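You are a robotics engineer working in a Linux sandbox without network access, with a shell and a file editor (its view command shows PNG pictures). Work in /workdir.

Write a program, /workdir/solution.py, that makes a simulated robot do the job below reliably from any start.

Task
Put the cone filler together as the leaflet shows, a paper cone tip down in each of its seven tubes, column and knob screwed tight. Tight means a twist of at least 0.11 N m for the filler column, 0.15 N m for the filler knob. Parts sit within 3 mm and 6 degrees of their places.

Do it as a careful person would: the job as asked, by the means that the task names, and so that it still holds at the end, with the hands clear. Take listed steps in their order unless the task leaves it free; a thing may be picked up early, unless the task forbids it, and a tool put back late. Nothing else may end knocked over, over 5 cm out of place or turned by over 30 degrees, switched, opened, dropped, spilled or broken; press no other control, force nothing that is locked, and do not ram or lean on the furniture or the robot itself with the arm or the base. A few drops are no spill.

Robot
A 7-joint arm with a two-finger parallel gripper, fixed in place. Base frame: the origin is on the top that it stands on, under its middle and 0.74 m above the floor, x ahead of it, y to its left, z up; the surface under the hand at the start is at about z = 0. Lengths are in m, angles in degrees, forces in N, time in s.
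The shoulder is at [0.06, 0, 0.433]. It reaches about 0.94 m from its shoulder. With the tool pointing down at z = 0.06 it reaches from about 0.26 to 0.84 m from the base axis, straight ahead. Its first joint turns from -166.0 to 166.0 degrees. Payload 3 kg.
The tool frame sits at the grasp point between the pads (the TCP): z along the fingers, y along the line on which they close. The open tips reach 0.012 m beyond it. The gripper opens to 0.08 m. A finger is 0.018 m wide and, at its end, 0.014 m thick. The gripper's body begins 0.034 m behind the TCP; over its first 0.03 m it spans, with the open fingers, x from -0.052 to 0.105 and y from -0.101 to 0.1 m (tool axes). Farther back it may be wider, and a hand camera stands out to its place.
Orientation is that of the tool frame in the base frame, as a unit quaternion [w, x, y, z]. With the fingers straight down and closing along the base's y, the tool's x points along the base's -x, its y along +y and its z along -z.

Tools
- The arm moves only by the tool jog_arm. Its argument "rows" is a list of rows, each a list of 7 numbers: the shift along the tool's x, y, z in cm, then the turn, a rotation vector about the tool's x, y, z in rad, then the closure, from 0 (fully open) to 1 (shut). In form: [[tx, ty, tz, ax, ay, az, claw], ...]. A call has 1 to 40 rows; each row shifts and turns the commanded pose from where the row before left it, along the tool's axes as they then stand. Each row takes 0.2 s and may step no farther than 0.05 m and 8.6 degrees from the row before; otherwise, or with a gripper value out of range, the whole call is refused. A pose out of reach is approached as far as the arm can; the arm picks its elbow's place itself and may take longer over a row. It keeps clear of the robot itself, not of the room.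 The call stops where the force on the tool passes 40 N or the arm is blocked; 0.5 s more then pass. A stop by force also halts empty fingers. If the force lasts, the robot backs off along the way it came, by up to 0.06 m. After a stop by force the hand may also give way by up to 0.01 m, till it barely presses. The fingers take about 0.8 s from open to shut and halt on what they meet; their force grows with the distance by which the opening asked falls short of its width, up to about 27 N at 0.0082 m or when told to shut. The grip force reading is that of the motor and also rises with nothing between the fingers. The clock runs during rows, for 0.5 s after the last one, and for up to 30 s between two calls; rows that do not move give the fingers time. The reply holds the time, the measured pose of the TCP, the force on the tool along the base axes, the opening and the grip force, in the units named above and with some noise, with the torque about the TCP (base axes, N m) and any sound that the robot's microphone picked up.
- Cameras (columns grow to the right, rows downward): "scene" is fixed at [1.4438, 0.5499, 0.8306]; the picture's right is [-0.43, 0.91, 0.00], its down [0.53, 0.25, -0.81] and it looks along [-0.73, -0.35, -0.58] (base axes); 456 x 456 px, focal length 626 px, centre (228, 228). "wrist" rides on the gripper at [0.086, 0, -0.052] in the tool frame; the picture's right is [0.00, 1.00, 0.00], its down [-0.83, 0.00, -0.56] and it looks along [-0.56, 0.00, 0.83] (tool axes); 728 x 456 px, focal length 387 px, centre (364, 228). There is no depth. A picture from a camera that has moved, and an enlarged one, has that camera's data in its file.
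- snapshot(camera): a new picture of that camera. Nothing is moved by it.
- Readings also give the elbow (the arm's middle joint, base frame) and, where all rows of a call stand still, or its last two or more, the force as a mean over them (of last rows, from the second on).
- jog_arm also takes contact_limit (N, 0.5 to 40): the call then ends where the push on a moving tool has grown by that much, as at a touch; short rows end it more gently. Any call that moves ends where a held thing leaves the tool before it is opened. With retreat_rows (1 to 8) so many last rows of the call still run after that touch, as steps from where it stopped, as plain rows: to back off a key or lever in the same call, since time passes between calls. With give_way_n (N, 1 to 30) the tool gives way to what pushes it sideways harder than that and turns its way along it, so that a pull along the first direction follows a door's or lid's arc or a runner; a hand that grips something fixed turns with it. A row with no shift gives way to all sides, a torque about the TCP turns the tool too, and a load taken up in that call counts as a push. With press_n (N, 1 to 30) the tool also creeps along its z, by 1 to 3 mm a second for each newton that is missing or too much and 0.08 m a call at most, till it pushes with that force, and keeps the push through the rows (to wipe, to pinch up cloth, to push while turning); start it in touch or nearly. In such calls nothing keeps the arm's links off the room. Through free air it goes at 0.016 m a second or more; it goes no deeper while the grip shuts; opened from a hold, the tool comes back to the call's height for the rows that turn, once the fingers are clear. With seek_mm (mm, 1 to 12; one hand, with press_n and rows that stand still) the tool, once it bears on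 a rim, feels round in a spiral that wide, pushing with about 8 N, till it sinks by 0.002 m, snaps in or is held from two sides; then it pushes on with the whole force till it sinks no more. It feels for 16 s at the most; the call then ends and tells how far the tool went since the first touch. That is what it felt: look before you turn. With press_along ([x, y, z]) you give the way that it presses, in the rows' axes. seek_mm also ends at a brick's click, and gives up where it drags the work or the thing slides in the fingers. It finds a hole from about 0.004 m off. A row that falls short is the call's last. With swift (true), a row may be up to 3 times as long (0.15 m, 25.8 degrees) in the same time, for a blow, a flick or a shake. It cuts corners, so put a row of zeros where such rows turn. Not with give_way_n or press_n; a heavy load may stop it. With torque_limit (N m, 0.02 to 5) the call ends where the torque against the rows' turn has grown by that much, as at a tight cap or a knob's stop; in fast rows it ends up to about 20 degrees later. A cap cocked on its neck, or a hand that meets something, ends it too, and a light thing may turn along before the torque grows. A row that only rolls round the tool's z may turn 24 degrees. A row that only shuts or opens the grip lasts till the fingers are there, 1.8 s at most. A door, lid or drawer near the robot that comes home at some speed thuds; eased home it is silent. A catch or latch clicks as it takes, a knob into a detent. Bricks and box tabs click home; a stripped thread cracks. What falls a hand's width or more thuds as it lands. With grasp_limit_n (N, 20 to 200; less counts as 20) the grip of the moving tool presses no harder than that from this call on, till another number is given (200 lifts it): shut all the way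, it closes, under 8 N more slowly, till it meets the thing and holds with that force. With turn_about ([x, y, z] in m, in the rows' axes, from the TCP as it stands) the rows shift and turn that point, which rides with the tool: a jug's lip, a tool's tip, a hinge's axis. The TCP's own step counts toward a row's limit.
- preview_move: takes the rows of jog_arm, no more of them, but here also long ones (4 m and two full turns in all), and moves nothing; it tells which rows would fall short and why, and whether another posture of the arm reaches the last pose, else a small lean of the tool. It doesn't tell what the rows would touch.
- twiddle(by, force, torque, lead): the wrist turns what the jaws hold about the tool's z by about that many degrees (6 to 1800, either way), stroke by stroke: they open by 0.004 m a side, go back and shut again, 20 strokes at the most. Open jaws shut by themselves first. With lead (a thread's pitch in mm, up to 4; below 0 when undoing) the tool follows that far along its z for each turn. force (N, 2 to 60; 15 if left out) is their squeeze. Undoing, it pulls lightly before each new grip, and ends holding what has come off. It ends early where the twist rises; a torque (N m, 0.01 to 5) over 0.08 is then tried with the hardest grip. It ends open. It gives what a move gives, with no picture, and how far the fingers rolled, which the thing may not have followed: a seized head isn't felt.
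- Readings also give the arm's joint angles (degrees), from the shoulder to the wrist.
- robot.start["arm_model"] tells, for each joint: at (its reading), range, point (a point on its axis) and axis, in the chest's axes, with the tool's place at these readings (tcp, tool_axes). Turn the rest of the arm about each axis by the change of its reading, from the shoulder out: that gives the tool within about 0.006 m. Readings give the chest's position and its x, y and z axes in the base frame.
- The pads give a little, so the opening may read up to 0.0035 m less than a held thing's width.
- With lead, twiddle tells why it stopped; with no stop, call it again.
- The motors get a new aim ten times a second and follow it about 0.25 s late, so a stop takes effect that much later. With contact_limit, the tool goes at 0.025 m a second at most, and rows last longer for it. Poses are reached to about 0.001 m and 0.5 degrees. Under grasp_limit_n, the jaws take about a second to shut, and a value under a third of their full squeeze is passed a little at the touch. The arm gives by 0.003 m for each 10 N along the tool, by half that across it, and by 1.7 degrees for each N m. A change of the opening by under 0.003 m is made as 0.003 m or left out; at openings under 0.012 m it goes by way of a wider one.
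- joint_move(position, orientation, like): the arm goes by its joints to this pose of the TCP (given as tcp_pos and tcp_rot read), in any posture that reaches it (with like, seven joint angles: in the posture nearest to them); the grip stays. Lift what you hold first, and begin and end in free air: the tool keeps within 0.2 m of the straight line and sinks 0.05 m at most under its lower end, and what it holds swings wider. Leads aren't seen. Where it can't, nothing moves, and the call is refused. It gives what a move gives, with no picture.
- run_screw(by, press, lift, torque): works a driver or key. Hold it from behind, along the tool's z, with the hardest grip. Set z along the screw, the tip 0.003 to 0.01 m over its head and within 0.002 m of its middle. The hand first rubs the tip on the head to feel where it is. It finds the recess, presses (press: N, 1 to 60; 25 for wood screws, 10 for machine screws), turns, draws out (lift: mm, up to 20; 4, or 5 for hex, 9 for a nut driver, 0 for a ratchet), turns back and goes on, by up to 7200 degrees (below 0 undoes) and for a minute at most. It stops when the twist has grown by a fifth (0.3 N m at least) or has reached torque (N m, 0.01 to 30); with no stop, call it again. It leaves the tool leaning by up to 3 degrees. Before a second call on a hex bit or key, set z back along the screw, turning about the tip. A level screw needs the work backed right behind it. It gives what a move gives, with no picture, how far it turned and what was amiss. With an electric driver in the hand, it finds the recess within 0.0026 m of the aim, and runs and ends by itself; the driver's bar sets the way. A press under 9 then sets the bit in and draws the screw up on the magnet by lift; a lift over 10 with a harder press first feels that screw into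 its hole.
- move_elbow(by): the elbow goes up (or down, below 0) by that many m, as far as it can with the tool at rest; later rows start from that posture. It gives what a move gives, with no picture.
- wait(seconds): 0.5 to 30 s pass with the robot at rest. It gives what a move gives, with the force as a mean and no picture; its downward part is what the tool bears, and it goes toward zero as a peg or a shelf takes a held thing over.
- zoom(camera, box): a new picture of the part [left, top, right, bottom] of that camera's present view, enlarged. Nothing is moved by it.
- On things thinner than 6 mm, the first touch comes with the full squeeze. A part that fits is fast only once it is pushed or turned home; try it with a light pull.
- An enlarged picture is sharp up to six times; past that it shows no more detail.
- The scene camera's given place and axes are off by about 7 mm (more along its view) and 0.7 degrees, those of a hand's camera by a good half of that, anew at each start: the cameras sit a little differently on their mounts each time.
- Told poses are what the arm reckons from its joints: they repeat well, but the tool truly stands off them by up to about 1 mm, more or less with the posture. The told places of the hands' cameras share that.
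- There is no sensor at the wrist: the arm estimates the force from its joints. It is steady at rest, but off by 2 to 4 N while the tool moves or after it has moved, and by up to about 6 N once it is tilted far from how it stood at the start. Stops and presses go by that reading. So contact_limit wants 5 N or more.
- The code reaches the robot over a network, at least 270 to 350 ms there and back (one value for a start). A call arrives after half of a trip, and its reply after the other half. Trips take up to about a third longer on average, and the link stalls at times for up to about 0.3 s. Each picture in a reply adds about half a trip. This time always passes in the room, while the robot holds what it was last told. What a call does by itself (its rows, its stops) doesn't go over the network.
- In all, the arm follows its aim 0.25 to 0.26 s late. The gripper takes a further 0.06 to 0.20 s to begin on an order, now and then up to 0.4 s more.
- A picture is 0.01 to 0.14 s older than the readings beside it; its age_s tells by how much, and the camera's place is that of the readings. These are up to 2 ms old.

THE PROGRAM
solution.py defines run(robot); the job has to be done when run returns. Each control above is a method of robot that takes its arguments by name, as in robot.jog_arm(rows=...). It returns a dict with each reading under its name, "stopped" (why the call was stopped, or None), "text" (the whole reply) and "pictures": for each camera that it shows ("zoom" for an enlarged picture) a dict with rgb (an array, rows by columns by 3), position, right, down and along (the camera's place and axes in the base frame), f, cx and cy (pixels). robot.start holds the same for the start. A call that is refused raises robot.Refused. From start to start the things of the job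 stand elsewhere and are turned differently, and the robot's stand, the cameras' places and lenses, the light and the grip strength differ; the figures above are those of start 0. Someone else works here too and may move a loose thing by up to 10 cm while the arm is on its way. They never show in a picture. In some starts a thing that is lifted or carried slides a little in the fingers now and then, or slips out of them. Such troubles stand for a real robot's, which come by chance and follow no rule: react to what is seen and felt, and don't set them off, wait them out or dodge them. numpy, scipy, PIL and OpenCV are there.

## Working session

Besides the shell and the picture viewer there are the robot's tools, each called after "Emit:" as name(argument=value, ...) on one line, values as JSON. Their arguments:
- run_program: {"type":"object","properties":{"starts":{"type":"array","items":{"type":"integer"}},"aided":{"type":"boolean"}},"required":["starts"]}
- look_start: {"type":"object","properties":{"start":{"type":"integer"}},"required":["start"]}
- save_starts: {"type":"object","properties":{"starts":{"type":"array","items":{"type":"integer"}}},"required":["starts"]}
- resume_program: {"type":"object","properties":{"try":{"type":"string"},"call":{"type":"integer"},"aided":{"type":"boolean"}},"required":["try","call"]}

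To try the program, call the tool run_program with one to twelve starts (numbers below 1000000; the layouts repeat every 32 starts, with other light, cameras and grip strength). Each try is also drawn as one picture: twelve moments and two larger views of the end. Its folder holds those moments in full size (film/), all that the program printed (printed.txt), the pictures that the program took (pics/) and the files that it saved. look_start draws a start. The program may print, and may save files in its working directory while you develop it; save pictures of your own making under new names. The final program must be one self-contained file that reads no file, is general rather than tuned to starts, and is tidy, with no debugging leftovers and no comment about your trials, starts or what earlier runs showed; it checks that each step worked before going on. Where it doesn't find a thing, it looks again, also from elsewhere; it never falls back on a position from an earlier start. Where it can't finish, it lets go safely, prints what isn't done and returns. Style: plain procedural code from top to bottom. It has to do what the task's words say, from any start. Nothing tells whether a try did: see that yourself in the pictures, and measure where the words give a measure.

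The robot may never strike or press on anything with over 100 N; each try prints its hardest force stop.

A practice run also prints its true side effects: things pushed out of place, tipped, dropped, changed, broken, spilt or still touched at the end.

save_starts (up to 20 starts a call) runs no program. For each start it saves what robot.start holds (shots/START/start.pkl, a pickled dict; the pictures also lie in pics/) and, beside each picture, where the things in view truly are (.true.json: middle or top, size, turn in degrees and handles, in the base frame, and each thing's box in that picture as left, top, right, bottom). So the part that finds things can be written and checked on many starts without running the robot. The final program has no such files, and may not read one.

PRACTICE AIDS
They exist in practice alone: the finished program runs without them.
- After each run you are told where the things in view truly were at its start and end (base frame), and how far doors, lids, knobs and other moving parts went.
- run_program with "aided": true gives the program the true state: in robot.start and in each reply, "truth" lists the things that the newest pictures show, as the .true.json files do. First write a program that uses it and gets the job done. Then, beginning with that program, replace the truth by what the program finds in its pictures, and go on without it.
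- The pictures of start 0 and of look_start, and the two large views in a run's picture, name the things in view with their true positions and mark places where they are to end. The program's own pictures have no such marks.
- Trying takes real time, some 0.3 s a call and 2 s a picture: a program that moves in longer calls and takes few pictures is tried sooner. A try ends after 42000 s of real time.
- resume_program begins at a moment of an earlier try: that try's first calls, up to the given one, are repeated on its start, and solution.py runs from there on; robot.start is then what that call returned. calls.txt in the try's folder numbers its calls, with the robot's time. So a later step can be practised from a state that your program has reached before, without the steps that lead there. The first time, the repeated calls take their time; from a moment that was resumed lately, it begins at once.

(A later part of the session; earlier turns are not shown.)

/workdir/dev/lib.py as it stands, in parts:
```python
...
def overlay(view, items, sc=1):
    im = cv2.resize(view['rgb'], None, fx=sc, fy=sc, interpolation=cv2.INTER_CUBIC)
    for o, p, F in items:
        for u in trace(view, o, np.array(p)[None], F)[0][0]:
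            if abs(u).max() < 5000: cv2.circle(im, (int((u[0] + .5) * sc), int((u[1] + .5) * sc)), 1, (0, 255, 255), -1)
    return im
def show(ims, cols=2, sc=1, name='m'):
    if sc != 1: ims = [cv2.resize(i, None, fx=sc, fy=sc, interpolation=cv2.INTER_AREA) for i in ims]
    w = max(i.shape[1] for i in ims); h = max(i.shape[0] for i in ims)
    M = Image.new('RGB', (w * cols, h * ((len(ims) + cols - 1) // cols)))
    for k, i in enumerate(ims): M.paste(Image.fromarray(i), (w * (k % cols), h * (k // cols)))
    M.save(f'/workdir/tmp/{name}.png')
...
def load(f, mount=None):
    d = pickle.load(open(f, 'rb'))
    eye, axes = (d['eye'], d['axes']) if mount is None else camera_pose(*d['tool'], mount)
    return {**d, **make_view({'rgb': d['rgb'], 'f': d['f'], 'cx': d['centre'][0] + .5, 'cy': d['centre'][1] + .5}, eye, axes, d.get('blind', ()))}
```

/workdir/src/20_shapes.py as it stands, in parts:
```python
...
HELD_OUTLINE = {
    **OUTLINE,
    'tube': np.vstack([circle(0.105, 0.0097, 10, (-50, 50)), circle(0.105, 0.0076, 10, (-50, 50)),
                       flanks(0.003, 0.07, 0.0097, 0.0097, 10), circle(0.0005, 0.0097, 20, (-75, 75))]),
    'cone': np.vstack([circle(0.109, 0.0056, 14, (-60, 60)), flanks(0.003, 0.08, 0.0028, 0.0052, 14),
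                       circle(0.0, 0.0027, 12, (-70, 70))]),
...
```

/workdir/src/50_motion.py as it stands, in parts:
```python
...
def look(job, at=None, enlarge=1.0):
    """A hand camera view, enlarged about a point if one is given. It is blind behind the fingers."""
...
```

```bash
cd /workdir; cat src/75_pick.py src/80_place.py src/90_run.py; cat dev/y1.py dev/mk.py dev/lg.sh dev/ed.py; ls dev
```

```text
# ---------------------------------------------------------------- picking up

# Height of the grip over the part's foot, the part's width there, and the opening on the way in.
GRIP = {'column': (0.0975, 0.014, 0.03), 'disc': (0.0185, 0.03, 0.045), 'tube': (0.1, 0.019, 0.028),
        'cone': (0.092, 0.0115, 0.022), 'dish': (0.0245, 0.03, 0.045), 'knob': (0.02, 0.031, 0.044)}
# Height of the part's foot when it is let go on the filler, and the opening that lets it go.
RELEASE = {'column': (0.028, 0.024), 'disc': (0.103, 0.04), 'tube': (0.016, 0.024),
           'cone': (0.045, 0.02), 'dish': (0.117, 0.04), 'knob': (0.15, 0.044)}
SCREWED = ('column', 'knob')
LEANS = (0, 7, 14, 21, 28, 35, -7, -14)
ENLARGE = {'base': 1.0, 'disc': 1.0, 'dish': 1.0, 'column': 1.4, 'tube': 1.5, 'cone': 1.5, 'knob': 1.7}
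SURE = {'base': 0.45, 'disc': 0.5, 'dish': 0.5, 'column': 0.45, 'tube': 0.45, 'cone': 0.55, 'knob': 0.7}


def raised(stance, height):
    return stance + [0, 0, height, 0, 0]


def ranked_stances(points, place, opening, lean, headings=None, favourite=0):
    """Stances with the tool at a place, and their costs: the roomiest and easiest first."""
    radial, points = bearing(place - SHOULDER), around(points, place)
    headings = radial + np.arange(-180, 180, 12) if headings is None else headings
    stances = [np.array([*place, heading, lean]) for heading in headings]
    costs = [crowding(s, opening, points) + abs(wrap(s[3] - radial - favourite)) / (30 if favourite else 180) for s in stances]
    return [(costs[k], stances[k]) for k in np.argsort(costs) if costs[k] < np.inf]


def seat_stances(job, part, seat, place, lean, headings=None):
    """Stances in which to let a part go at its seat. The column is in the way of those beside it only."""
    kind = part['kind']
    points = obstacles(job, [part] + ([] if kind in ('tube', 'cone') else parts_of(job, 'column', 'set')))
    return ranked_stances(points, place, RELEASE[kind][1], lean, headings, 100 if kind in SCREWED else 0)


def grip_stances(job, part, seat):
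    """Ways to take a part, with a lean that also suits its seat on the filler: the best first."""
    kind, options = part['kind'], []
    height, _, opening = GRIP[kind]
    points = obstacles(job, [part])
    for lean in LEANS:
        ends = seat_stances(job, part, seat, flat(seat) + UP * (RELEASE[kind][0] + height), lean)
        lift = 0 if kind in SLIM else 0.007 * np.sin(np.radians(abs(lean)))
        slant = max(lean / 12, -lean / 3) * (1 if kind in ('tube', 'cone') else 3)
        options += [(cost + ends[0][0] + slant + min(least_strain(raised(stance, 0.07)), 50), stance)
                    for cost, stance in ranked_stances(points, part['place'] + UP * (height + lift), opening, lean)[:5] if ends]
    options.sort(key=lambda option: option[0])
    log('grips', [(round(float(c), 1), s[3:].round().tolist()) for c, s in options[:3]])
    return [stance for _, stance in options]


def sight(job, part, reach, earlier=()):
    """Looks for a part close to where it was, with the help of earlier views; returns the view."""
    kind = part['kind']
    view = look(job, part['place'] + UP * (GRIP[kind][0] * 0.8), ENLARGE[kind])
    score, place, frame = locate([view], OUTLINE[kind], part['place'], reach, 0.001)
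    if earlier and gap(place, part['place']) < 0.003:
        _, place, frame = refine([view, *earlier], OUTLINE[kind], place, frame, 0.001)
    log('sight', kind, round(score, 2), mm(place - part['place']), mm(place))
    if score < SURE[kind] - (0.15 if earlier else 0):
        raise Trouble(f'the {kind} is not where it was')
    part['place'], part['frame'] = place, frame
    return view


def shut_on(job, kind):
    """Closes the jaws on a part: lightly on paper, else as hard as they can."""
    if kind == 'cone':
        for opening in np.arange(0.0114, 0.0092, -0.0003):
            reached = set_jaws(job, opening)
            if job['reply']['finger_force'] > 1.0:
                return reached
    else:
        reached = set_jaws(job, 0)
        if -0.004 < reached - GRIP[kind][1] < 0.003:
            return reached
    set_jaws(job, GRIP[kind][2])
    raise Trouble(f'the jaws missed the {kind}')


def pick_up(job, part, seat):
    kind = part['kind']
    set_jaws(job, GRIP[kind][2])
    for stance in grip_stances(job, part, seat)[:6]:
        if travel(job, raised(stance, 0.07)):
            break
    else:
        raise Trouble(f'the {kind} is out of reach')
    offset = stance[:3] - part['place']
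    view = sight(job, part, 0.015)
    move(job, part['place'] + UP * (BULK[kind][-1][1] + 0.024))
    sight(job, part, 0.003, [view])
    if not any(move(job, part['place'] + offset, step=0.004, contact_limit=8) for _ in range(2)):
        raise Trouble(f'the hand met something on its way down to the {kind}')
    width = shut_on(job, kind)
    if kind in SLIM:
        job['fixed'] = np.vstack([job['fixed'], pillar(part['place'], *HOLDER)])
    part.update(state='held', width=width, offset=job['axes'].T @ (part['place'] - job['place']) * [1, 0, 1],
                turn=job['axes'].T @ part['frame'])
    job['held'] = part
    move(job, job['aim'][0] + UP * 0.035, step=0.01)


def check_hold(job):
    """Looks how the part lies in the fingers, where it may have slid; returns the view past it."""
    held, view = job['held'], look(job)
    outline, (place, axes) = HELD_OUTLINE[held['kind']], view['tool']
    coarse = shrink(view, place, 0.0005)
    best = before = match([coarse], outline, *held_pose(job, view['tool']))[0]
    start, start_turn, spread = held['offset'], held['turn'], [0.0003, 0.0003, 0.0004, 0.005, 0.02, 0.01]
    aside, along = (a.ravel() for a in np.meshgrid(np.arange(-0.01, 0.0101, 0.001), np.arange(-0.015, 0.03, 0.001)))
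    for pitch in np.arange(-24, 25, 1.5):
        frame = tip(pitch) @ start_turn
        offsets = tip(pitch) @ start + np.outer(aside, np.cross([0, 1, 0], frame[:, 2])) - np.outer(along, frame[:, 2])
        scores = match([coarse], outline, place + offsets @ axes.T, axes @ frame) - abs(aside) * 10 - abs(pitch) * 0.004
        if scores.max() > max(best, before + 0.12):
            best, held['offset'], held['turn'] = scores.max(), offsets[scores.argmax()], frame
            spread[0], spread[2] = 0.001, 0.001
    if held['kind'] == 'knob':
        spread[3:] = 0.002, 0.002, 0.002

    def pose(v):
        return v[:3] + turn(v[3:]) @ held['offset'], turn(v[3:]) @ held['turn']

    def scene(v):
        offset, frame = pose(v)
        return [(view, outline, place + axes @ offset, axes @ frame)]

    held['offset'], held['turn'] = pose(fit_edges(scene, np.zeros(6), spread, (5, 3, 2, 1.5))[0])
    score = match([coarse], outline, *held_pose(job, view['tool']))[0]
    log('held', held['kind'], 'before %.2f best %.2f final %.2f' % (before, best, score), 'moved', mm(held['offset'] - start), 'turned', np.degrees(Rotation.from_matrix(held['turn'] @ start_turn.T).as_rotvec()).round(1), 'offset', mm(held['offset']), 'SLID' * int(best > before))
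    if held['kind'] == 'cone' and score < 0.45 and job['reply']['finger_force'] < 0.6:
        lose(job)
    return past_held(job, view)


# ---------------------------------------------------------------- putting in

# Height of each part's foot in the finished filler, and of the mouth that it has to find.
SEAT = {'column': BASE_TOP, 'disc': 0.062, 'tube': 0.01, 'cone': 0.0145, 'dish': 0.116, 'knob': 0.142}
MOUTH = {'column': 0.034, 'disc': 0.152, 'tube': 0.066, 'cone': 0.115, 'dish': 0.152, 'knob': 0.152}
# The twist that the screws are given, and the least that they then have to stand.
TWIST = {'column': (0.16, 0.125), 'knob': (0.22, 0.17)}
LEAD = 0.00125


def seat_of(job, kind, hole):
    base = job['base']
    return base['place'] + UP * SEAT[kind] + (0 if hole is None else base['frame'] @ HOLES[hole])


def lifted(outline, height):
    return outline + np.r_[0, 0, height, np.zeros(6)]


def held_lean(job):
    x, _, z = job['held']['turn'][:, 2]
    return np.degrees(np.arctan2(x, -z))


def holding(job, foot, heading):
    """The tool's pose that has the held part upright with its foot at a place."""
    axes = tool_axes([0, 0, 0, heading, held_lean(job)])
    axes = turn(np.cross(axes @ job['held']['turn'][:, 2], UP)) @ axes
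    return foot - axes @ job['held']['offset'], axes


def lined_up(job, frame):
    """The headings at which the held part's holes lie over those of a frame."""
    axes = holding(job, np.zeros(3), 0)[1]
    return bearing(frame[:, 0]) - bearing(axes @ job['held']['turn'][:, 0]) + np.arange(7) * PITCH


def carry(job, seat, height, frame=None):
    """Brings the held part upright to a height over a seat; returns the hand's heading."""
    part = job['held']
    place = flat(seat) + UP * holding(job, UP * RELEASE[part['kind']][0], 0)[0][2]
    options = seat_stances(job, part, seat, place, held_lean(job), None if frame is None else lined_up(job, frame))
    log('ends', [(round(float(c), 1), s[3:].round().tolist()) for c, s in options[:3]])
    for _, stance in options[:4]:
        if travel(job, stance_of(*holding(job, flat(seat) + UP * height, stance[3]))):
            return stance[3]
    raise Trouble(f"the {part['kind']} could not be brought to the filler")


def lower(job, foot, heading, step=0.003):
    """Lowers the held part until its foot is at a place or it meets something twice; returns what is left."""
    for again in (True, False):
        if move(job, *holding(job, foot, heading), step=step, contact_limit=6):
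            return 0.0
        if again:
            rise(job, 0.002)
    return held_pose(job)[0][2] - foot[2]


def feel_in(job):
    """Feels round with the held part for the hole under it."""
    take_readings(job, job['robot'].jog_arm(rows=[[0] * 6 + [job['claw']]] * 3, press_n=7, seek_mm=4,
                                            press_along=(job['axes'].T @ -UP).tolist()))


def sink(job, foot, heading, step=0.003):
    """Lowers the held part into a hole, and feels for it if it meets the rim; tells whether it went in."""
    if lower(job, foot, heading, step) < 0.002:
        return True
    feel_in(job)
    reached = held_pose(job)[0]
    log('FELT', mm(reached - foot))
    return reached[2] < foot[2] + 0.002 or lower(job, flat(reached) + UP * foot[2], heading, step) < 0.002


def find_mouth(job, view, kind, seat):
    """Where this view puts the way in to a seat, and the seat itself."""
    base = job['base']
    if kind in ('disc', 'dish'):
        outline = np.vstack([OUTLINE['base'][:40], lifted(OUTLINE['disc'][:40], SEAT['disc'])][:1 + (kind == 'dish')])
        shown = inside(view, trace(view, outline, base['place'][None], LEVEL)[0]).mean()
        score = search([shrink(view, seat, 0.001)], outline, grid(base['place'], 0.002, 0.0005))[0] * 0.6 / np.clip(shown, 0.01, 0.6)
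        log('filler seen', round(shown, 2), round(score, 2))
        if shown > 0.1 and score < 0.3:
            raise Trouble('the filler is not where it was')
        return flat(seat), flat(seat)
    mark = {'column': 'base', 'tube': 'disc', 'cone': 'tube', 'knob': 'dish'}[kind]
    guess = flat(seat if kind == 'cone' else base['place']) + UP * SEAT.get(mark, 0)
    score, place, frame = locate([view], OUTLINE[mark], guess, 0.005, 0.0007)
    log('mouth', mark, round(score, 2), mm(place - guess), round(wrap(bearing(frame[:, 0]) - bearing(base['frame'][:, 0]), PITCH), 1))
    if score < 0.3:
        raise Trouble('the filler is not where it was')
    seat = flat(seat + place - guess)
    mouths = flat(place) + HOLES @ frame.T
    return mouths[gap(mouths, seat).argmin()] if kind == 'tube' else seat, seat


def set_on_thread(job, axis, heading):
    """Lowers the held column or knob onto its stud and starts its thread; tells whether it went on.

    The thread pulls the part true with a jerk as it takes, so the hand is centred first.
    """
    kind = job['held']['kind']
    lower(job, axis + UP * SEAT[kind], heading, 0.002)
    if kind == 'knob' or held_pose(job)[0][2] > RELEASE[kind][0] + 0.0025:
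        feel_in(job)
    foot = held_pose(job)[0]
    log('FOOT', mm(foot - axis))
    if not -0.005 < foot[2] - RELEASE[kind][0] < 0.0025:
        return False
    settle(job, *holding(job, foot if kind == 'knob' else axis + UP * foot[2], heading))
    down = job['axes'].T @ -UP
    rows = [[*(down * 0.004), *(down * 0.07), job['claw']]] * 20
    take_readings(job, job['robot'].jog_arm(rows=np.array(rows).tolist(), turn_about=job['held']['offset'].tolist()))
    return True


def put_in(job, seat):
    """Brings the held part to its seat and sets it in; returns the hand's heading."""
    part, kind = job['held'], job['held']['kind']
    frame = job['base']['frame'] if kind in ('disc', 'dish') else None
    for _ in range(4):
        offset, heading = part['offset'], carry(job, seat, 0.175, frame)
        for height in {'column': (0.08, 0.045), 'tube': (0.14, 0.078), 'cone': (0.135,)}.get(kind, (0.175,)):
            if height < 0.175 and lower(job, flat(seat) + UP * height, heading, 0.01) > 0.002:
                rise(job, 0.02)
            mouth, seat = find_mouth(job, check_hold(job), kind, seat)
            if np.linalg.norm(part['offset'] - offset) > 0.004:
                break
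        else:
            if frame is not None:
                heading += min(wrap(lined_up(job, frame) - heading), key=abs)
            move(job, *holding(job, mouth + UP * (MOUTH[kind] + 0.006), heading), contact_limit=8)
            if kind in SCREWED:
                if set_on_thread(job, mouth, heading):
                    return heading
            elif sink(job, mouth + UP * (MOUTH[kind] - 0.01), heading):
                here = seat if kind == 'tube' else flat(held_pose(job)[0])
                sink(job, here + UP * RELEASE[kind][0], heading, 0.004)
                return heading
    raise Trouble(f'the {kind} would not go in')


def let_go(job, place, state):
    part, job['held'] = job['held'], None
    part.update(state=state, place=place)
    set_jaws(job, RELEASE[part['kind']][1])
    return part


def stands_twist(job, twist):
    """Takes hold and turns on; tells whether the twist rose that high."""
    opening = job['reply']['gripper_width']
    set_jaws(job, 0)
    reply = job['robot'].jog_arm(rows=[[0, 0, 0, 0, 0, 0.035, 1]] * 25, torque_limit=twist)
    take_readings(job, reply)
    set_jaws(job, opening)
    return 'torque' in str(reply['stopped']) or 'twist' in str(reply['stopped'])


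def unwind(job, place, heading):
    """Turns the open hand back, against the sense of screwing in, and brings it down to a place."""
    now = stance_of(*job['aim'])[3]
    for share in (0.5, 1.0):
        move(job, place + UP * 0.002, tool_axes([0, 0, 0, now + share * ((heading - now + 60) % 360 - 60), 0]))
    move(job, place, contact_limit=8)


def screw_down(job, part, heading):
    """Turns a part that stands on its thread until it is tight."""
    kind, foot = part['kind'], part['place'].copy()
    wanted, least = TWIST[kind]
    unwind(job, foot + UP * GRIP[kind][0], heading)
    for _ in range(7):
        to_go = (foot[2] - SEAT[kind]) / LEAD * 360
        reply = job['robot'].twiddle(by=float(np.clip(to_go + 200, 450, 900)), force=60, torque=wanted, lead=LEAD * 1000)
        take_readings(job, reply)
        job['claw'] = 1 - reply['gripper_width'] / 0.08
        foot[2] = max(SEAT[kind], foot[2] - reply['fingers rolled'] / 360 * LEAD)
        unwind(job, foot + UP * GRIP[kind][0], heading)
        if (reply['stopped'] or foot[2] == SEAT[kind]) and stands_twist(job, least):
            return
    raise Trouble(f'the {kind} did not come tight')


def check_seat(job, part, seat):
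    """Draws the hand up and looks whether the part sits in its seat."""
    kind = part['kind']
    rise(job, 0.05 if kind in SLIM else 0.07)
    view = look(job, seat + UP * BULK[kind][-1][1] * 0.9, ENLARGE[kind])
    outline = OUTLINE[kind][:28] if kind == 'cone' else OUTLINE[kind]
    score, place, frame = locate([view], outline, seat, 0.004, 0.0003 if kind == 'cone' else 0.002)
    log('SEATED', kind, round(score, 2), mm(place - seat), round(wrap(bearing(frame[:, 0]) - bearing(job['base']['frame'][:, 0]), PITCH), 1))
    if score < SURE[kind] - 0.1 or abs(place - seat).max() > 0.004:
        job['parts'] = [other for other in job['parts'] if other is not part]
        raise Trouble(f'the {kind} does not sit right')
    part['place'] = seat
    if kind == 'column':
        score, place, frame = locate([look(job)], OUTLINE['base'], job['base']['place'], 0.005)
        log('base', round(score, 2), mm(place - job['base']['place']), round(wrap(bearing(frame[:, 0]) - bearing(job['base']['frame'][:, 0]), PITCH), 1))
        job['base'].update(place=place, frame=frame)


# ---------------------------------------------------------------- the job

STEPS = [('column', None), ('disc', None), *(('tube', k) for k in range(7)), *(('cone', k) for k in range(7)),
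         ('dish', None), ('knob', None)]


def fit_part(job, kind, hole):
    seat = seat_of(job, kind, hole)
    if not job['held']:
        loose = parts_of(job, kind, 'loose')
        if not loose:
            raise Trouble(f'no {kind} was found')
        pick_up(job, min(loose, key=lambda part: abs(gap(part['place'], SHOULDER) - 0.5)), seat)
    heading = put_in(job, seat)
    part = let_go(job, held_pose(job)[0], 'set')
    if kind in SCREWED:
        screw_down(job, part, heading)
    check_seat(job, part, seat)


def run(robot):
    job = {'robot': robot, 'claw': 0.0, 'mount': np.zeros(6), 'held': None, 'parts': [], 'fixed': robot_stand()}
    take_readings(job, robot.start)
    survey(job)
    for kind, hole in STEPS:
        fit_part(job, kind, hole)
def run(robot):
    job = {'robot': _Counted(robot), 'claw': 0.0, 'mount': np.zeros(6), 'held': None, 'parts': [], 'fixed': robot_stand()}
    take_readings(job, robot.start)
    survey(job); mark(job, 'survey')
    for kind, hole in STEPS:
        for attempt in range(3):
            log('STEP', kind, hole, attempt)
            try:
                fit_part(job, kind, hole); mark(job, '%s%s' % (kind, '' if hole is None else hole)); break
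            except Trouble as t:
                log('TROUBLE', t); print(kind, hole, t); mark(job, 'trouble%d' % _CALLS[0])
                if job['held']: return
                set_jaws(job, max(0.03, job['reply']['gripper_width']))
                take_stock(job, overviews(job, job['base']['place']))
                mark(job, 'stock%d' % _CALLS[0])
                if sum(p['kind'] == kind for p in job['parts']) < COUNT[kind]: print('missing'); return
        else: return
    print('done')
_run = run
def run(robot):
    import traceback
    try: _run(robot)
    except Exception: log(traceback.format_exc()); print('EXC', traceback.format_exc()[-300:])
import sys, glob, pickle, zlib, base64
s = ''.join(open(f).read() for f in sorted(glob.glob('/workdir/src/[0-9]*.py'))) + open('/workdir/dev/dbg.py').read()
if len(sys.argv) > 2:
    f = glob.glob(f'/workdir/runs/{sys.argv[2]}*/mark_{sys.argv[3]}.pkl')[0]; b = open(f, 'rb').read()
    print(f, 'call', pickle.loads(b)[1]); s += '_STATE = %r\n' % base64.b64encode(zlib.compress(b))
open('/workdir/solution.py', 'w').write(s + open(f'/workdir/dev/{sys.argv[1]}.py').read())
#!/bin/bash
# compact view of a run's log: lg.sh RUN [pattern]
for d in /workdir/runs/$1*; do echo "== $d"; grep -E "${2:-TROUBLE|SLID|LOST|FELT|FOOT|REFUSED|passed its limit|Error|blocked|out of reach|heard}" $d/log.txt | cut -c1-${3:-170}; grep STEP $d/log.txt | tail -1; grep MARK $d/log.txt | tail -1; done
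def sub(f, a, b):
    f = '/workdir/src/' + f
    s = open(f).read(); assert s.count(a) == 1, (f, a, s.count(a)); open(f, 'w').write(s.replace(a, b))
def cut(f, a, b, new):
    """replace from the text a up to (not including) the text b"""
    f = '/workdir/src/' + f
    s = open(f).read(); i = s.index(a); j = s.index(b, i + 1) if b else len(s)
    open(f, 'w').write(s[:i] + new + s[j:])
dbg.py
ed.py
g1.py
g2.py
g3.py
g4.py
g5.py
g6.py
g7.py
g8.py
g9.py
geo.py
kin.py
lg.sh
lib.py
mk.py
mont.py
t1.py
t2.py
t3.py
t4.py
t5.py
t6.py
t7.py
t8.py
v.py
x1.py
x10.py
x11.py
x12.py
x13.py
x14.py
x15.py
x16.py
x2.py
x3.py
x4.py
x5.py
x6.py
x7.py
x8.py
x9.py
xlib.py
y1.py
```

```bash
cd /workdir; cat dev/dbg.py dev/lib.py dev/v.py; ls runs | tail -8; ls runs/033_start0 | head -30; grep -vE "^\s*[0-9]+ (joint_move|jog_arm|zoom|snapshot)" runs/033_start0/log.txt | wc -l; sed -n 1,20p runs/033_start0/log.txt | cut -c1-200
```

```text
import pickle as _pk, time as _time, base64 as _b64, zlib as _zl
_N = [0]; _CALLS = [0]; _T0 = _time.process_time()
np.set_printoptions(precision=4, suppress=True, linewidth=200)
def log(*a):
    with open('log.txt', 'a') as f: print(*a, file=f)
def keep(view, name, **more):
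    d = {k: view[k] for k in ('rgb', 'eye', 'axes', 'f', 'centre', 'tool', 'blind') if k in view}
    d.update(more)
    _pk.dump(d, open('%03d_%s.pkl' % (_N[0], name), 'wb')); _N[0] += 1
def mm(v): return np.round(np.asarray(v) * 1000, 1).tolist()
class _Counted:
    def __init__(s, r): s.last = ''; s._r = r; s.start = r.start; s.Refused = r.Refused
    def __getattr__(s, n):
        f = getattr(s._r, n)
        def g(**k):
            try: r = f(**k)
            except s._r.Refused as e:
                log('  REFUSED', n, str(e)[:150]); raise
            _CALLS[0] += 1; s.last = n
            if n in ('twiddle',) or k.get('seek_mm') or 'ound' in r['text'] or 'heard' in r['text']: log('  TEXT', n, ' | '.join(l for l in r['text'].split('\n') if l.split(':')[0] not in ('clock','tcp_pos','tcp_rot','contact_force','moment','gripper_width','finger_force','joint angles','elbow','chest position','chest axes')))
            return r
        return g
def mark(job, name):
    d = {k: v for k, v in job.items() if k != 'robot'}
    d['reply'] = {k: v for k, v in d['reply'].items() if k != 'pictures'}
    _pk.dump((d, _CALLS[0], {k: job['robot'].start['pictures']['wrist'][k] for k in ('f', 'cx', 'cy')}), open('mark_%s.pkl' % name, 'wb')); log('MARK', name, _CALLS[0], 'cpu %.0f' % (_time.process_time() - _T0))
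def restore(robot):
    job, _CALLS[0], lens = _pk.loads(_zl.decompress(_b64.b64decode(_STATE)))
    job['robot'] = _Counted(robot); job['robot'].start = {'pictures': {'wrist': lens}}
    return job
_take = take_readings
def take_readings(job, reply, aim=None):
    r = reply
    try: ok = _take(job, reply, aim)
    except Trouble:
        log('  #%d LOST t%.0f' % (_CALLS[0], r['clock']), mm(job['place']), r['gripper_width'], r['stopped']); raise
    log('  #%d %s t%.0f' % (_CALLS[0], getattr(job['robot'], 'last', '')[:4], r['clock']), np.round(stance_of(job['place'], job['axes']) * [1000, 1000, 1000, 1, 1], 1).tolist(), 'q', np.round(r['joint angles']).astype(int).tolist(), 'F', r['contact_force'], 'M', r['moment'], 'w', r['gripper_width'], r['finger_force'], '' if ok else 'NOT', r['stopped'] or '')
    return ok
_look = look
def look(job, *a, **k):
    v = _look(job, *a, **k); log('  look', _N[0]); keep(v, 'look', parts=job.get('parts'), mount=job['mount']); return v
def poly_angle(v, c, z, R, n):
    # yaw of an n-gon with corner radius R at height z over c
    best = []
    for a0 in np.arange(0, 360 / n, 0.5):
        P = np.array([c + spin(a0 + 360 / n * k) @ [R, 0, z] for k in range(n + 1)])
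        u = project(v, P); t = np.linspace(.15, .85, 8)[:, None, None]
        px = u[:-1] * (1 - t) + u[1:] * t; d = unit(u[1:] - u[:-1]); nn = d[:, ::-1] * [1, -1]
        f = sample(v['field'], px)
        best.append((f[..., 0] * (nn[:, 0] ** 2 - nn[:, 1] ** 2) + f[..., 1] * 2 * nn[:, 0] * nn[:, 1]).mean())
    return np.argmax(best) * 0.5, round(float(max(best)), 2)
import glob, pickle, json, time, sys
from PIL import Image
for f in sorted(glob.glob('/workdir/src/[0-9]*.py')): exec(compile(open(f).read(), f, 'exec'))
def overlay(view, items, sc=1):
    im = cv2.resize(view['rgb'], None, fx=sc, fy=sc, interpolation=cv2.INTER_CUBIC)
    for o, p, F in items:
        for u in trace(view, o, np.array(p)[None], F)[0][0]:
            if abs(u).max() < 5000: cv2.circle(im, (int((u[0] + .5) * sc), int((u[1] + .5) * sc)), 1, (0, 255, 255), -1)
    return im
def show(ims, cols=2, sc=1, name='m'):
    if sc != 1: ims = [cv2.resize(i, None, fx=sc, fy=sc, interpolation=cv2.INTER_AREA) for i in ims]
    w = max(i.shape[1] for i in ims); h = max(i.shape[0] for i in ims)
    M = Image.new('RGB', (w * cols, h * ((len(ims) + cols - 1) // cols)))
    for k, i in enumerate(ims): M.paste(Image.fromarray(i), (w * (k % cols), h * (k // cols)))
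    M.save(f'/workdir/tmp/{name}.png')
def truth(i, name):
    return [t for t in json.load(open(f'/workdir/shots/{i % 32}/pics/000_scene.true.json'))['things'] if t['name'] == name]
def load(f, mount=None):
    d = pickle.load(open(f, 'rb'))
    eye, axes = (d['eye'], d['axes']) if mount is None else camera_pose(*d['tool'], mount)
    return {**d, **make_view({'rgb': d['rgb'], 'f': d['f'], 'cx': d['centre'][0] + .5, 'cy': d['centre'][1] + .5}, eye, axes, d.get('blind', ()))}
import sys
from lib import *
fs=sorted(glob.glob(f'/workdir/runs/{sys.argv[1]}*/*look.pkl')); idx=eval(sys.argv[2]) if len(sys.argv)>2 else range(len(fs))
show([pickle.load(open(fs[i],'rb'))['rgb'] for i in idx], int(sys.argv[3]) if len(sys.argv)>3 else 2, float(sys.argv[4]) if len(sys.argv)>4 else 1)
030_start3
030_start4
031_start0
032_start0
033_start0
033_start2
033_start3
033_start4
000_look.pkl
001_look.pkl
002_look.pkl
003_look.pkl
004_look.pkl
005_look.pkl
006_look.pkl
007_look.pkl
008_look.pkl
009_look.pkl
010_look.pkl
011_look.pkl
012_look.pkl
013_look.pkl
014_look.pkl
015_look.pkl
016_look.pkl
017_look.pkl
018_look.pkl
019_look.pkl
020_look.pkl
021_look.pkl
022_look.pkl
023_look.pkl
024_look.pkl
025_look.pkl
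026_look.pkl
027_look.pkl
028_look.pkl
029_look.pkl
562
  #0  t0 [473.0, 298.9, 304.2, 0.1, -0.0] q [36, 4, 0, 134, 0, 42, 36] F [0.0, 0.0, 0.0] M [0.0, 0.0, 0.0] w 0.08 0.1 NOT 
way 28.4 0.475 338.2
  #2 join t3 [573.3, 183.8, 475.4, 11.2, 15.0] q [-18, 9, 40, 100, -3, 87, 12] F [0.0, -0.5, 0.3] M [0.04, -0.05, -0.14] w 0.08 0.0  
  look 0
way 4.4 0.49 494.2
  #4 join t6 [536.1, 14.5, 490.4, 11.1, 27.9] q [-26, 4, 31, 103, -5, 101, -6] F [2.0, -0.2, -0.3] M [0.12, -0.03, -0.24] w 0.08 0.1  
  look 1
way 24.5 0.49 487.3
  #6 join t11 [489.3, 141.9, 488.9, -213.8, 32.6] q [8, -29, 17, 144, -26, 48, -107] F [0.2, 2.0, 0.1] M [0.06, 0.0, -0.16] w 0.08 0.1  
  #7 join t13 [473.1, 183.7, 489.0, -168.6, 33.9] q [27, -33, -3, 154, -19, 27, -152] F [-0.7, 1.1, -1.0] M [0.01, -0.12, -0.15] w 0.08 0.1  
  look 2
way 1.6 0.489 487.3
  #9 join t15 [499.0, 36.8, 480.3, -168.6, 18.1] q [15, -31, -10, 147, -4, 46, -184] F [-0.3, 0.7, -0.9] M [0.05, 0.01, -0.02] w 0.08 0.1  
  look 3
way 1.5 0.481 159.0
  #11 join t19 [483.4, 66.6, 155.2, -171.3, 0.2] q [10, 16, 0, 150, 0, 14, -180] F [1.2, 0.2, -0.1] M [0.21, -0.16, -0.17] w 0.08 0.0  
  #12 join t20 [483.3, 65.9, 124.5, -171.3, 0.2] q [7, 22, 1, 148, -4, 10, -177] F [1.7, -0.5, -1.0] M [0.12, 0.04, -0.09] w 0.08 0.1  
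  look 4
way 3.0 0.125 159.0
  #14 join t23 [483.4, 66.2, 125.0, -261.4, 0.2] q [18, 22, -6, 148, 13, 10, -99] F [0.9, 0.0, -0.3] M [0.06, 0.1, -0.11] w 0.08 0.2  
```

```bash
cd /workdir; for s in 0 4 2; do echo == $s; grep -E "^(STEP|held|mouth|SEATED|FELT|TROUBLE|base|  look)" runs/033_start$s/log.txt | awk '/look/{l=$2; next} {print l, $0}' | cut -c1-150 | awk '/STEP/{printf "%s\n",$0; next} {print}' | sed -n '1,200p' | grep -E "STEP|held (tube|cone)|SEATED|TROUBLE|FELT|base"; done
```

```text
== 0
15 STEP column None 0
18 mouth base 0.93 [0.0, 0.1, -0.3] 0.0
19 mouth base 0.93 [0.1, 0.0, -0.0] 0.0
20 SEATED column 0.68 [-0.4, 0.1, -0.4] -11.5
21 base 0.82 [-0.2, 0.0, 0.0] -0.1
21 STEP disc None 0
25 SEATED disc 0.82 [0.0, -0.3, 0.5] 0.4
25 STEP tube 0 0
28 held tube before 0.43 best 0.43 final 0.54 moved [-1.3, 0.3, -0.4] turned [-0.  -0.7 -0. ] offset [-25.2, 0.3, 96.3] 
29 held tube before 0.53 best 0.53 final 0.54 moved [-0.2, -0.1, 0.1] turned [ 0.  -0.   0.1] offset [-25.4, 0.3, 96.4] 
30 SEATED tube 0.74 [-1.0, -0.7, -0.1] -11.4
30 STEP tube 1 0
33 held tube before 0.24 best 0.49 final 0.50 moved [2.7, 0.1, -10.0] turned [0.2 0.4 0.2] offset [-21.5, 0.1, 87.3] SLID
34 held tube before 0.43 best 0.43 final 0.44 moved [-0.2, -0.1, 0.2] turned [0.1 0.  0.1] offset [-21.7, -0.0, 87.4] 
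35 held tube before 0.65 best 0.65 final 0.65 moved [0.2, -0.0, 0.0] turned [0.  0.2 0. ] offset [-21.5, -0.0, 87.4] 
35 FELT [1.2, 3.2, 4.7]
36 SEATED tube 0.71 [-0.9, -0.8, -0.1] -11.4
36 STEP tube 2 0
39 held tube before 0.34 best 0.34 final 0.40 moved [-1.3, 0.5, -0.1] turned [-0.2 -0.7 -0.2] offset [-25.1, 0.5, 97.3] 
40 held tube before 0.56 best 0.56 final 0.57 moved [-0.4, -0.2, -0.1] turned [ 0.1 -0.2  0.1] offset [-25.5, 0.4, 97.2] 
40 FELT [-2.3, -0.9, -6.6]
41 SEATED tube 0.65 [-0.2, -1.1, -0.0] -11.4
41 STEP tube 3 0
44 held tube before 0.48 best 0.62 final 0.66 moved [-1.1, 0.5, 1.1] turned [-0.1 -0.4 -0.1] offset [-25.4, 0.5, 98.2] SLID
45 held tube before 0.63 best 0.63 final 0.64 moved [-0.3, -0.1, -0.1] turned [ 0.  -0.1  0. ] offset [-25.6, 0.4, 98.1] 
46 SEATED tube 0.65 [0.5, -0.0, 0.0] -11.4
46 STEP tube 4 0
49 held tube before 0.59 best 0.74 final 0.72 moved [6.4, 0.3, -10.6] turned [-0.1  3.  -0.1] offset [-17.9, 0.3, 87.0] SLID
50 held tube before 0.70 best 0.70 final 0.69 moved [-0.3, -0.3, 0.2] turned [ 0.2 -0.1  0.1] offset [-18.2, -0.1, 87.2] 
51 held tube before 0.55 best 0.55 final 0.48 moved [0.8, -0.4, 0.2] turned [0.4 0.5 0.3] offset [-17.4, -0.4, 87.4] 
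51 FELT [-2.5, 0.6, 6.8]
52 SEATED tube 0.67 [-1.6, 1.9, 0.1] -11.4
52 STEP tube 5 0
55 held tube before 0.61 best 0.61 final 0.59 moved [-0.5, -1.0, -0.1] turned [ 0.4 -0.4  0.6] offset [-36.7, -1.0, 93.3] 
56 held tube before 0.50 best 0.50 final 0.55 moved [-0.3, 0.2, 0.1] turned [ 0.1 -0.2  0.1] offset [-37.0, -0.8, 93.4] 
57 SEATED tube 0.71 [-0.4, 0.9, 0.2] -11.4
57 STEP tube 6 0
60 held tube before 0.34 best 0.52 final 0.58 moved [10.6, -0.7, 7.4] turned [0.4 7.  0.6] offset [-35.9, -0.7, 96.4] SLID
61 held tube before 0.26 best 0.39 final 0.43 moved [-11.8, 1.4, -7.0] turned [-0.4 -7.6 -0.8] offset [-47.6, 0.7, 89.4] SLID
62 held tube before 0.55 best 0.55 final 0.59 moved [-0.0, 0.4, 0.1] turned [-0.1  0.  -0.2] offset [-47.6, 1.1, 89.5] 
63 held tube before 0.60 best 0.60 final 0.61 moved [0.0, -0.0, -0.2] turned [ 0.  -0.1 -0. ] offset [-47.6, 1.1, 89.3] 
64 SEATED tube 0.83 [-0.9, 0.1, 0.5] -11.4
64 STEP cone 0 0
67 held cone before 0.63 best 0.63 final 0.72 moved [0.2, 0.3, -0.0] turned [ 0.2  0.1 -0. ] offset [-0.3, 0.3, 91.7] 
68 SEATED cone 0.92 [0.5, -0.6, -0.6] -11.4
68 STEP cone 1 0
71 held cone before 0.63 best 0.83 final 0.77 moved [-6.3, -0.4, -15.5] turned [ 0.1 -4.8  0. ] offset [-7.1, -0.4, 76.3] SLID
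72 held cone before 0.78 best 0.78 final 0.77 moved [-0.0, -0.0, -0.0] turned [ 0. -0.  0.] offset [-7.1, -0.5, 76.2] 
72 FELT [-1.7, 0.4, 27.6]
73 SEATED cone 0.21 [-3.8, 4.1, 0.1] -11.4
73 TROUBLE the cone does not sit right
== 4
15 STEP column None 0
18 mouth base 0.91 [0.1, -0.1, 0.0] -0.0
19 mouth base 0.91 [0.3, -0.0, -0.1] 0.0
20 SEATED column 0.62 [0.1, -0.4, 0.0] -21.5
21 base 0.84 [0.2, -0.1, 0.1] -0.0
21 STEP disc None 0
25 SEATED disc 0.81 [0.1, 0.4, 1.1] -0.3
25 STEP tube 0 0
28 held tube before 0.61 best 0.61 final 0.64 moved [-0.4, -0.5, -0.1] turned [ 0.3 -0.2  0.3] offset [-25.2, -0.5, 97.2] 
29 held tube before 0.58 best 0.58 final 0.59 moved [-0.2, -0.1, -0.0] turned [ 0.1 -0.1  0.1] offset [-25.4, -0.6, 97.2] 
30 SEATED tube 0.68 [-0.3, -0.0, -0.1] -21.5
30 STEP tube 1 0
33 held tube before 0.35 best 0.48 final 0.50 moved [-4.4, -0.2, -1.5] turned [ 0.2 -3.   0.3] offset [-29.2, -0.2, 95.2] SLID
34 held tube before 0.49 best 0.49 final 0.49 moved [0.1, 0.0, -0.0] turned [0. 0. 0.] offset [-29.1, -0.2, 95.1] 
35 held tube before 0.66 best 0.66 final 0.67 moved [0.0, 0.3, 0.2] turned [-0.1  0.1 -0.1] offset [-29.1, 0.0, 95.3] 
36 SEATED tube 0.71 [0.5, -1.7, 0.0] -21.5
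36 STEP tube 2 0
39 held tube before 0.12 best 0.54 final 0.49 moved [6.2, 0.2, -12.1] turned [-0.1  1.9 -0. ] offset [-18.0, 0.2, 84.9] SLID
40 held tube before 0.47 best 0.47 final 0.45 moved [-0.0, 0.2, 0.1] turned [0.1 0.1 0. ] offset [-18.0, 0.4, 85.0] 
41 held tube before 0.48 best 0.48 final 0.59 moved [0.8, 0.8, 0.3] turned [-0.4  0.6 -0.4] offset [-17.2, 1.2, 85.4] 
41 FELT [0.9, -1.4, -27.4]
41 FELT [-3.1, 2.2, 12.3]
42 SEATED tube 0.65 [1.2, -0.9, 0.6] -21.5
42 STEP tube 3 0
45 held tube before 0.55 best 0.55 final 0.60 moved [-0.7, -0.3, 0.2] turned [ 0.1 -0.4  0.1] offset [-24.6, -0.3, 97.4] 
46 held tube before 0.68 best 0.68 final 0.69 moved [-0.3, 0.0, 0.0] turned [-0.  -0.1 -0. ] offset [-24.9, -0.3, 97.4] 
47 SEATED tube 0.69 [0.3, 0.8, 0.4] -21.5
47 STEP tube 4 0
50 held tube before 0.71 best 0.71 final 0.76 moved [-1.2, -0.1, -0.5] turned [ 0.2 -0.6  0.2] offset [-25.8, -0.1, 96.7] 
51 held tube before 0.72 best 0.72 final 0.72 moved [-0.3, -0.0, 0.1] turned [ 0.  -0.1  0. ] offset [-26.1, -0.1, 96.7] 
52 SEATED tube 0.74 [0.4, 0.4, -0.1] -21.5
52 STEP tube 5 0
55 held tube before 0.65 best 0.65 final 0.68 moved [-0.6, 0.0, -0.4] turned [ 0.1 -0.3  0.1] offset [-36.7, 0.0, 93.0] 
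56 held tube before 0.58 best 0.58 final 0.59 moved [-0.3, -0.0, 0.0] turned [ 0.  -0.1  0. ] offset [-37.0, 0.0, 93.0] 
57 SEATED tube 0.73 [0.0, 0.2, -0.3] -21.5
57 STEP tube 6 0
60 held tube before 0.62 best 0.62 final 0.68 moved [-0.3, 0.6, 0.3] turned [-0.2 -0.2 -0.5] offset [-57.3, 0.6, 82.1] 
61 held tube before 0.64 best 0.64 final 0.63 moved [0.1, 0.1, 0.1] turned [-0.   0.  -0.1] offset [-57.2, 0.7, 82.2] 
62 SEATED tube 0.87 [-1.2, -0.4, 0.6] -21.5
62 STEP cone 0 0
65 held cone before 0.66 best 0.66 final 0.66 moved [0.4, 0.2, 0.0] turned [-0.1  0.2  0. ] offset [1.1, 0.2, 91.9] 
66 SEATED cone 0.83 [-0.4, -0.3, -0.3] -21.5
66 STEP cone 1 0
69 held cone before 0.62 best 0.62 final 0.65 moved [0.3, -0.6, 0.1] turned [0.2 0.1 0.1] offset [-10.0, -0.6, 91.8] 
70 SEATED cone 0.84 [0.0, 0.3, -0.3] -21.5
70 STEP cone 2 0
73 held cone before 0.60 best 0.78 final 0.81 moved [-3.8, -0.6, -15.8] turned [ 0.2 -1.8  0.1] offset [-14.2, -0.6, 75.9] SLID
74 held cone before 0.49 best 0.63 final 0.70 moved [11.0, 1.1, 5.4] turned [-0.2  6.2 -0.1] offset [-3.2, 0.5, 81.3] SLID
75 held cone before 0.64 best 0.64 final 0.62 moved [-0.1, 0.1, 0.0] turned [ 0.1 -0.1  0. ] offset [-3.3, 0.6, 81.4] 
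76 SEATED cone 0.24 [4.1, 1.7, -0.0] -21.5
76 TROUBLE the cone does not sit right
== 2
15 STEP column None 0
18 mouth base 0.94 [0.0, -0.0, -0.1] 0.0
19 mouth base 0.94 [0.3, -0.0, -0.1] 0.0
20 SEATED column 0.61 [0.1, -0.1, 0.4] -4.9
21 base 0.87 [0.2, 0.0, -0.1] -0.0
21 STEP disc None 0
25 SEATED disc 0.82 [0.2, -0.1, 0.8] 0.0
25 STEP tube 0 0
28 held tube before 0.45 best 0.45 final 0.60 moved [-0.5, 0.2, -0.6] turned [ 0.  -0.2  0. ] offset [-25.0, 0.2, 96.3] 
29 held tube before 0.60 best 0.72 final 0.75 moved [-5.2, -0.1, 1.4] turned [ 0.1 -1.1  0.1] offset [-30.3, 0.1, 97.7] SLID
30 held tube before 0.58 best 0.58 final 0.61 moved [-0.1, 1.1, 0.0] turned [-0.5 -0.  -0.5] offset [-30.3, 1.2, 97.7] 
31 held tube before 0.71 best 0.71 final 0.75 moved [-0.0, -0.8, 0.0] turned [0.4 0.  0.4] offset [-30.4, 0.4, 97.8] 
31 FELT [0.4, -0.2, 6.6]
32 held tube before 0.08 best 0.37 final 0.41 moved [5.3, 0.1, 2.1] turned [-0.1  4.  -0.1] offset [-25.0, 0.5, 99.8] SLID
33 held tube before 0.43 best 0.43 final 0.46 moved [0.5, 0.4, -0.0] turned [-0.2  0.2 -0.2] offset [-24.5, 0.9, 99.8] 
34 held tube before 0.24 best 0.42 final 0.43 moved [35.8, -0.1, -6.2] turned [-0.1 21.6  0.1] offset [11.3, 0.8, 93.6] SLID
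34 TROUBLE the tube would not go in
```

```bash
cd /workdir/dev; cat > v2.py <<'EOF'
import sys
from lib import *
run=sys.argv[1]; idx=eval(sys.argv[2]); cols=int(sys.argv[3]) if len(sys.argv)>3 else 4
fs=sorted(glob.glob(f'/workdir/runs/{run}*/*look.pkl')); ims=[]
for i in idx:
    v=load(fs[i]); held=[p for p in v['parts'] if p['state']=='held']
    items=[]
    if held:
        h=held[0]; pl,ax=v['tool']; items=[(HELD_OUTLINE[h['kind']], pl+ax@h['offset'], ax@h['turn'])]
    im=overlay(v,items,2)[200:800, 2*364-180:2*364+180].copy()
    cv2.putText(im,str(i),(5,20),0,0.7,(255,255,255),2); ims.append(im)
show(ims,cols)
EOF
python3 v2.py 033_start0 "[28,33,34,49,60,61,67,71]" 4
```

```text
(no output)
```

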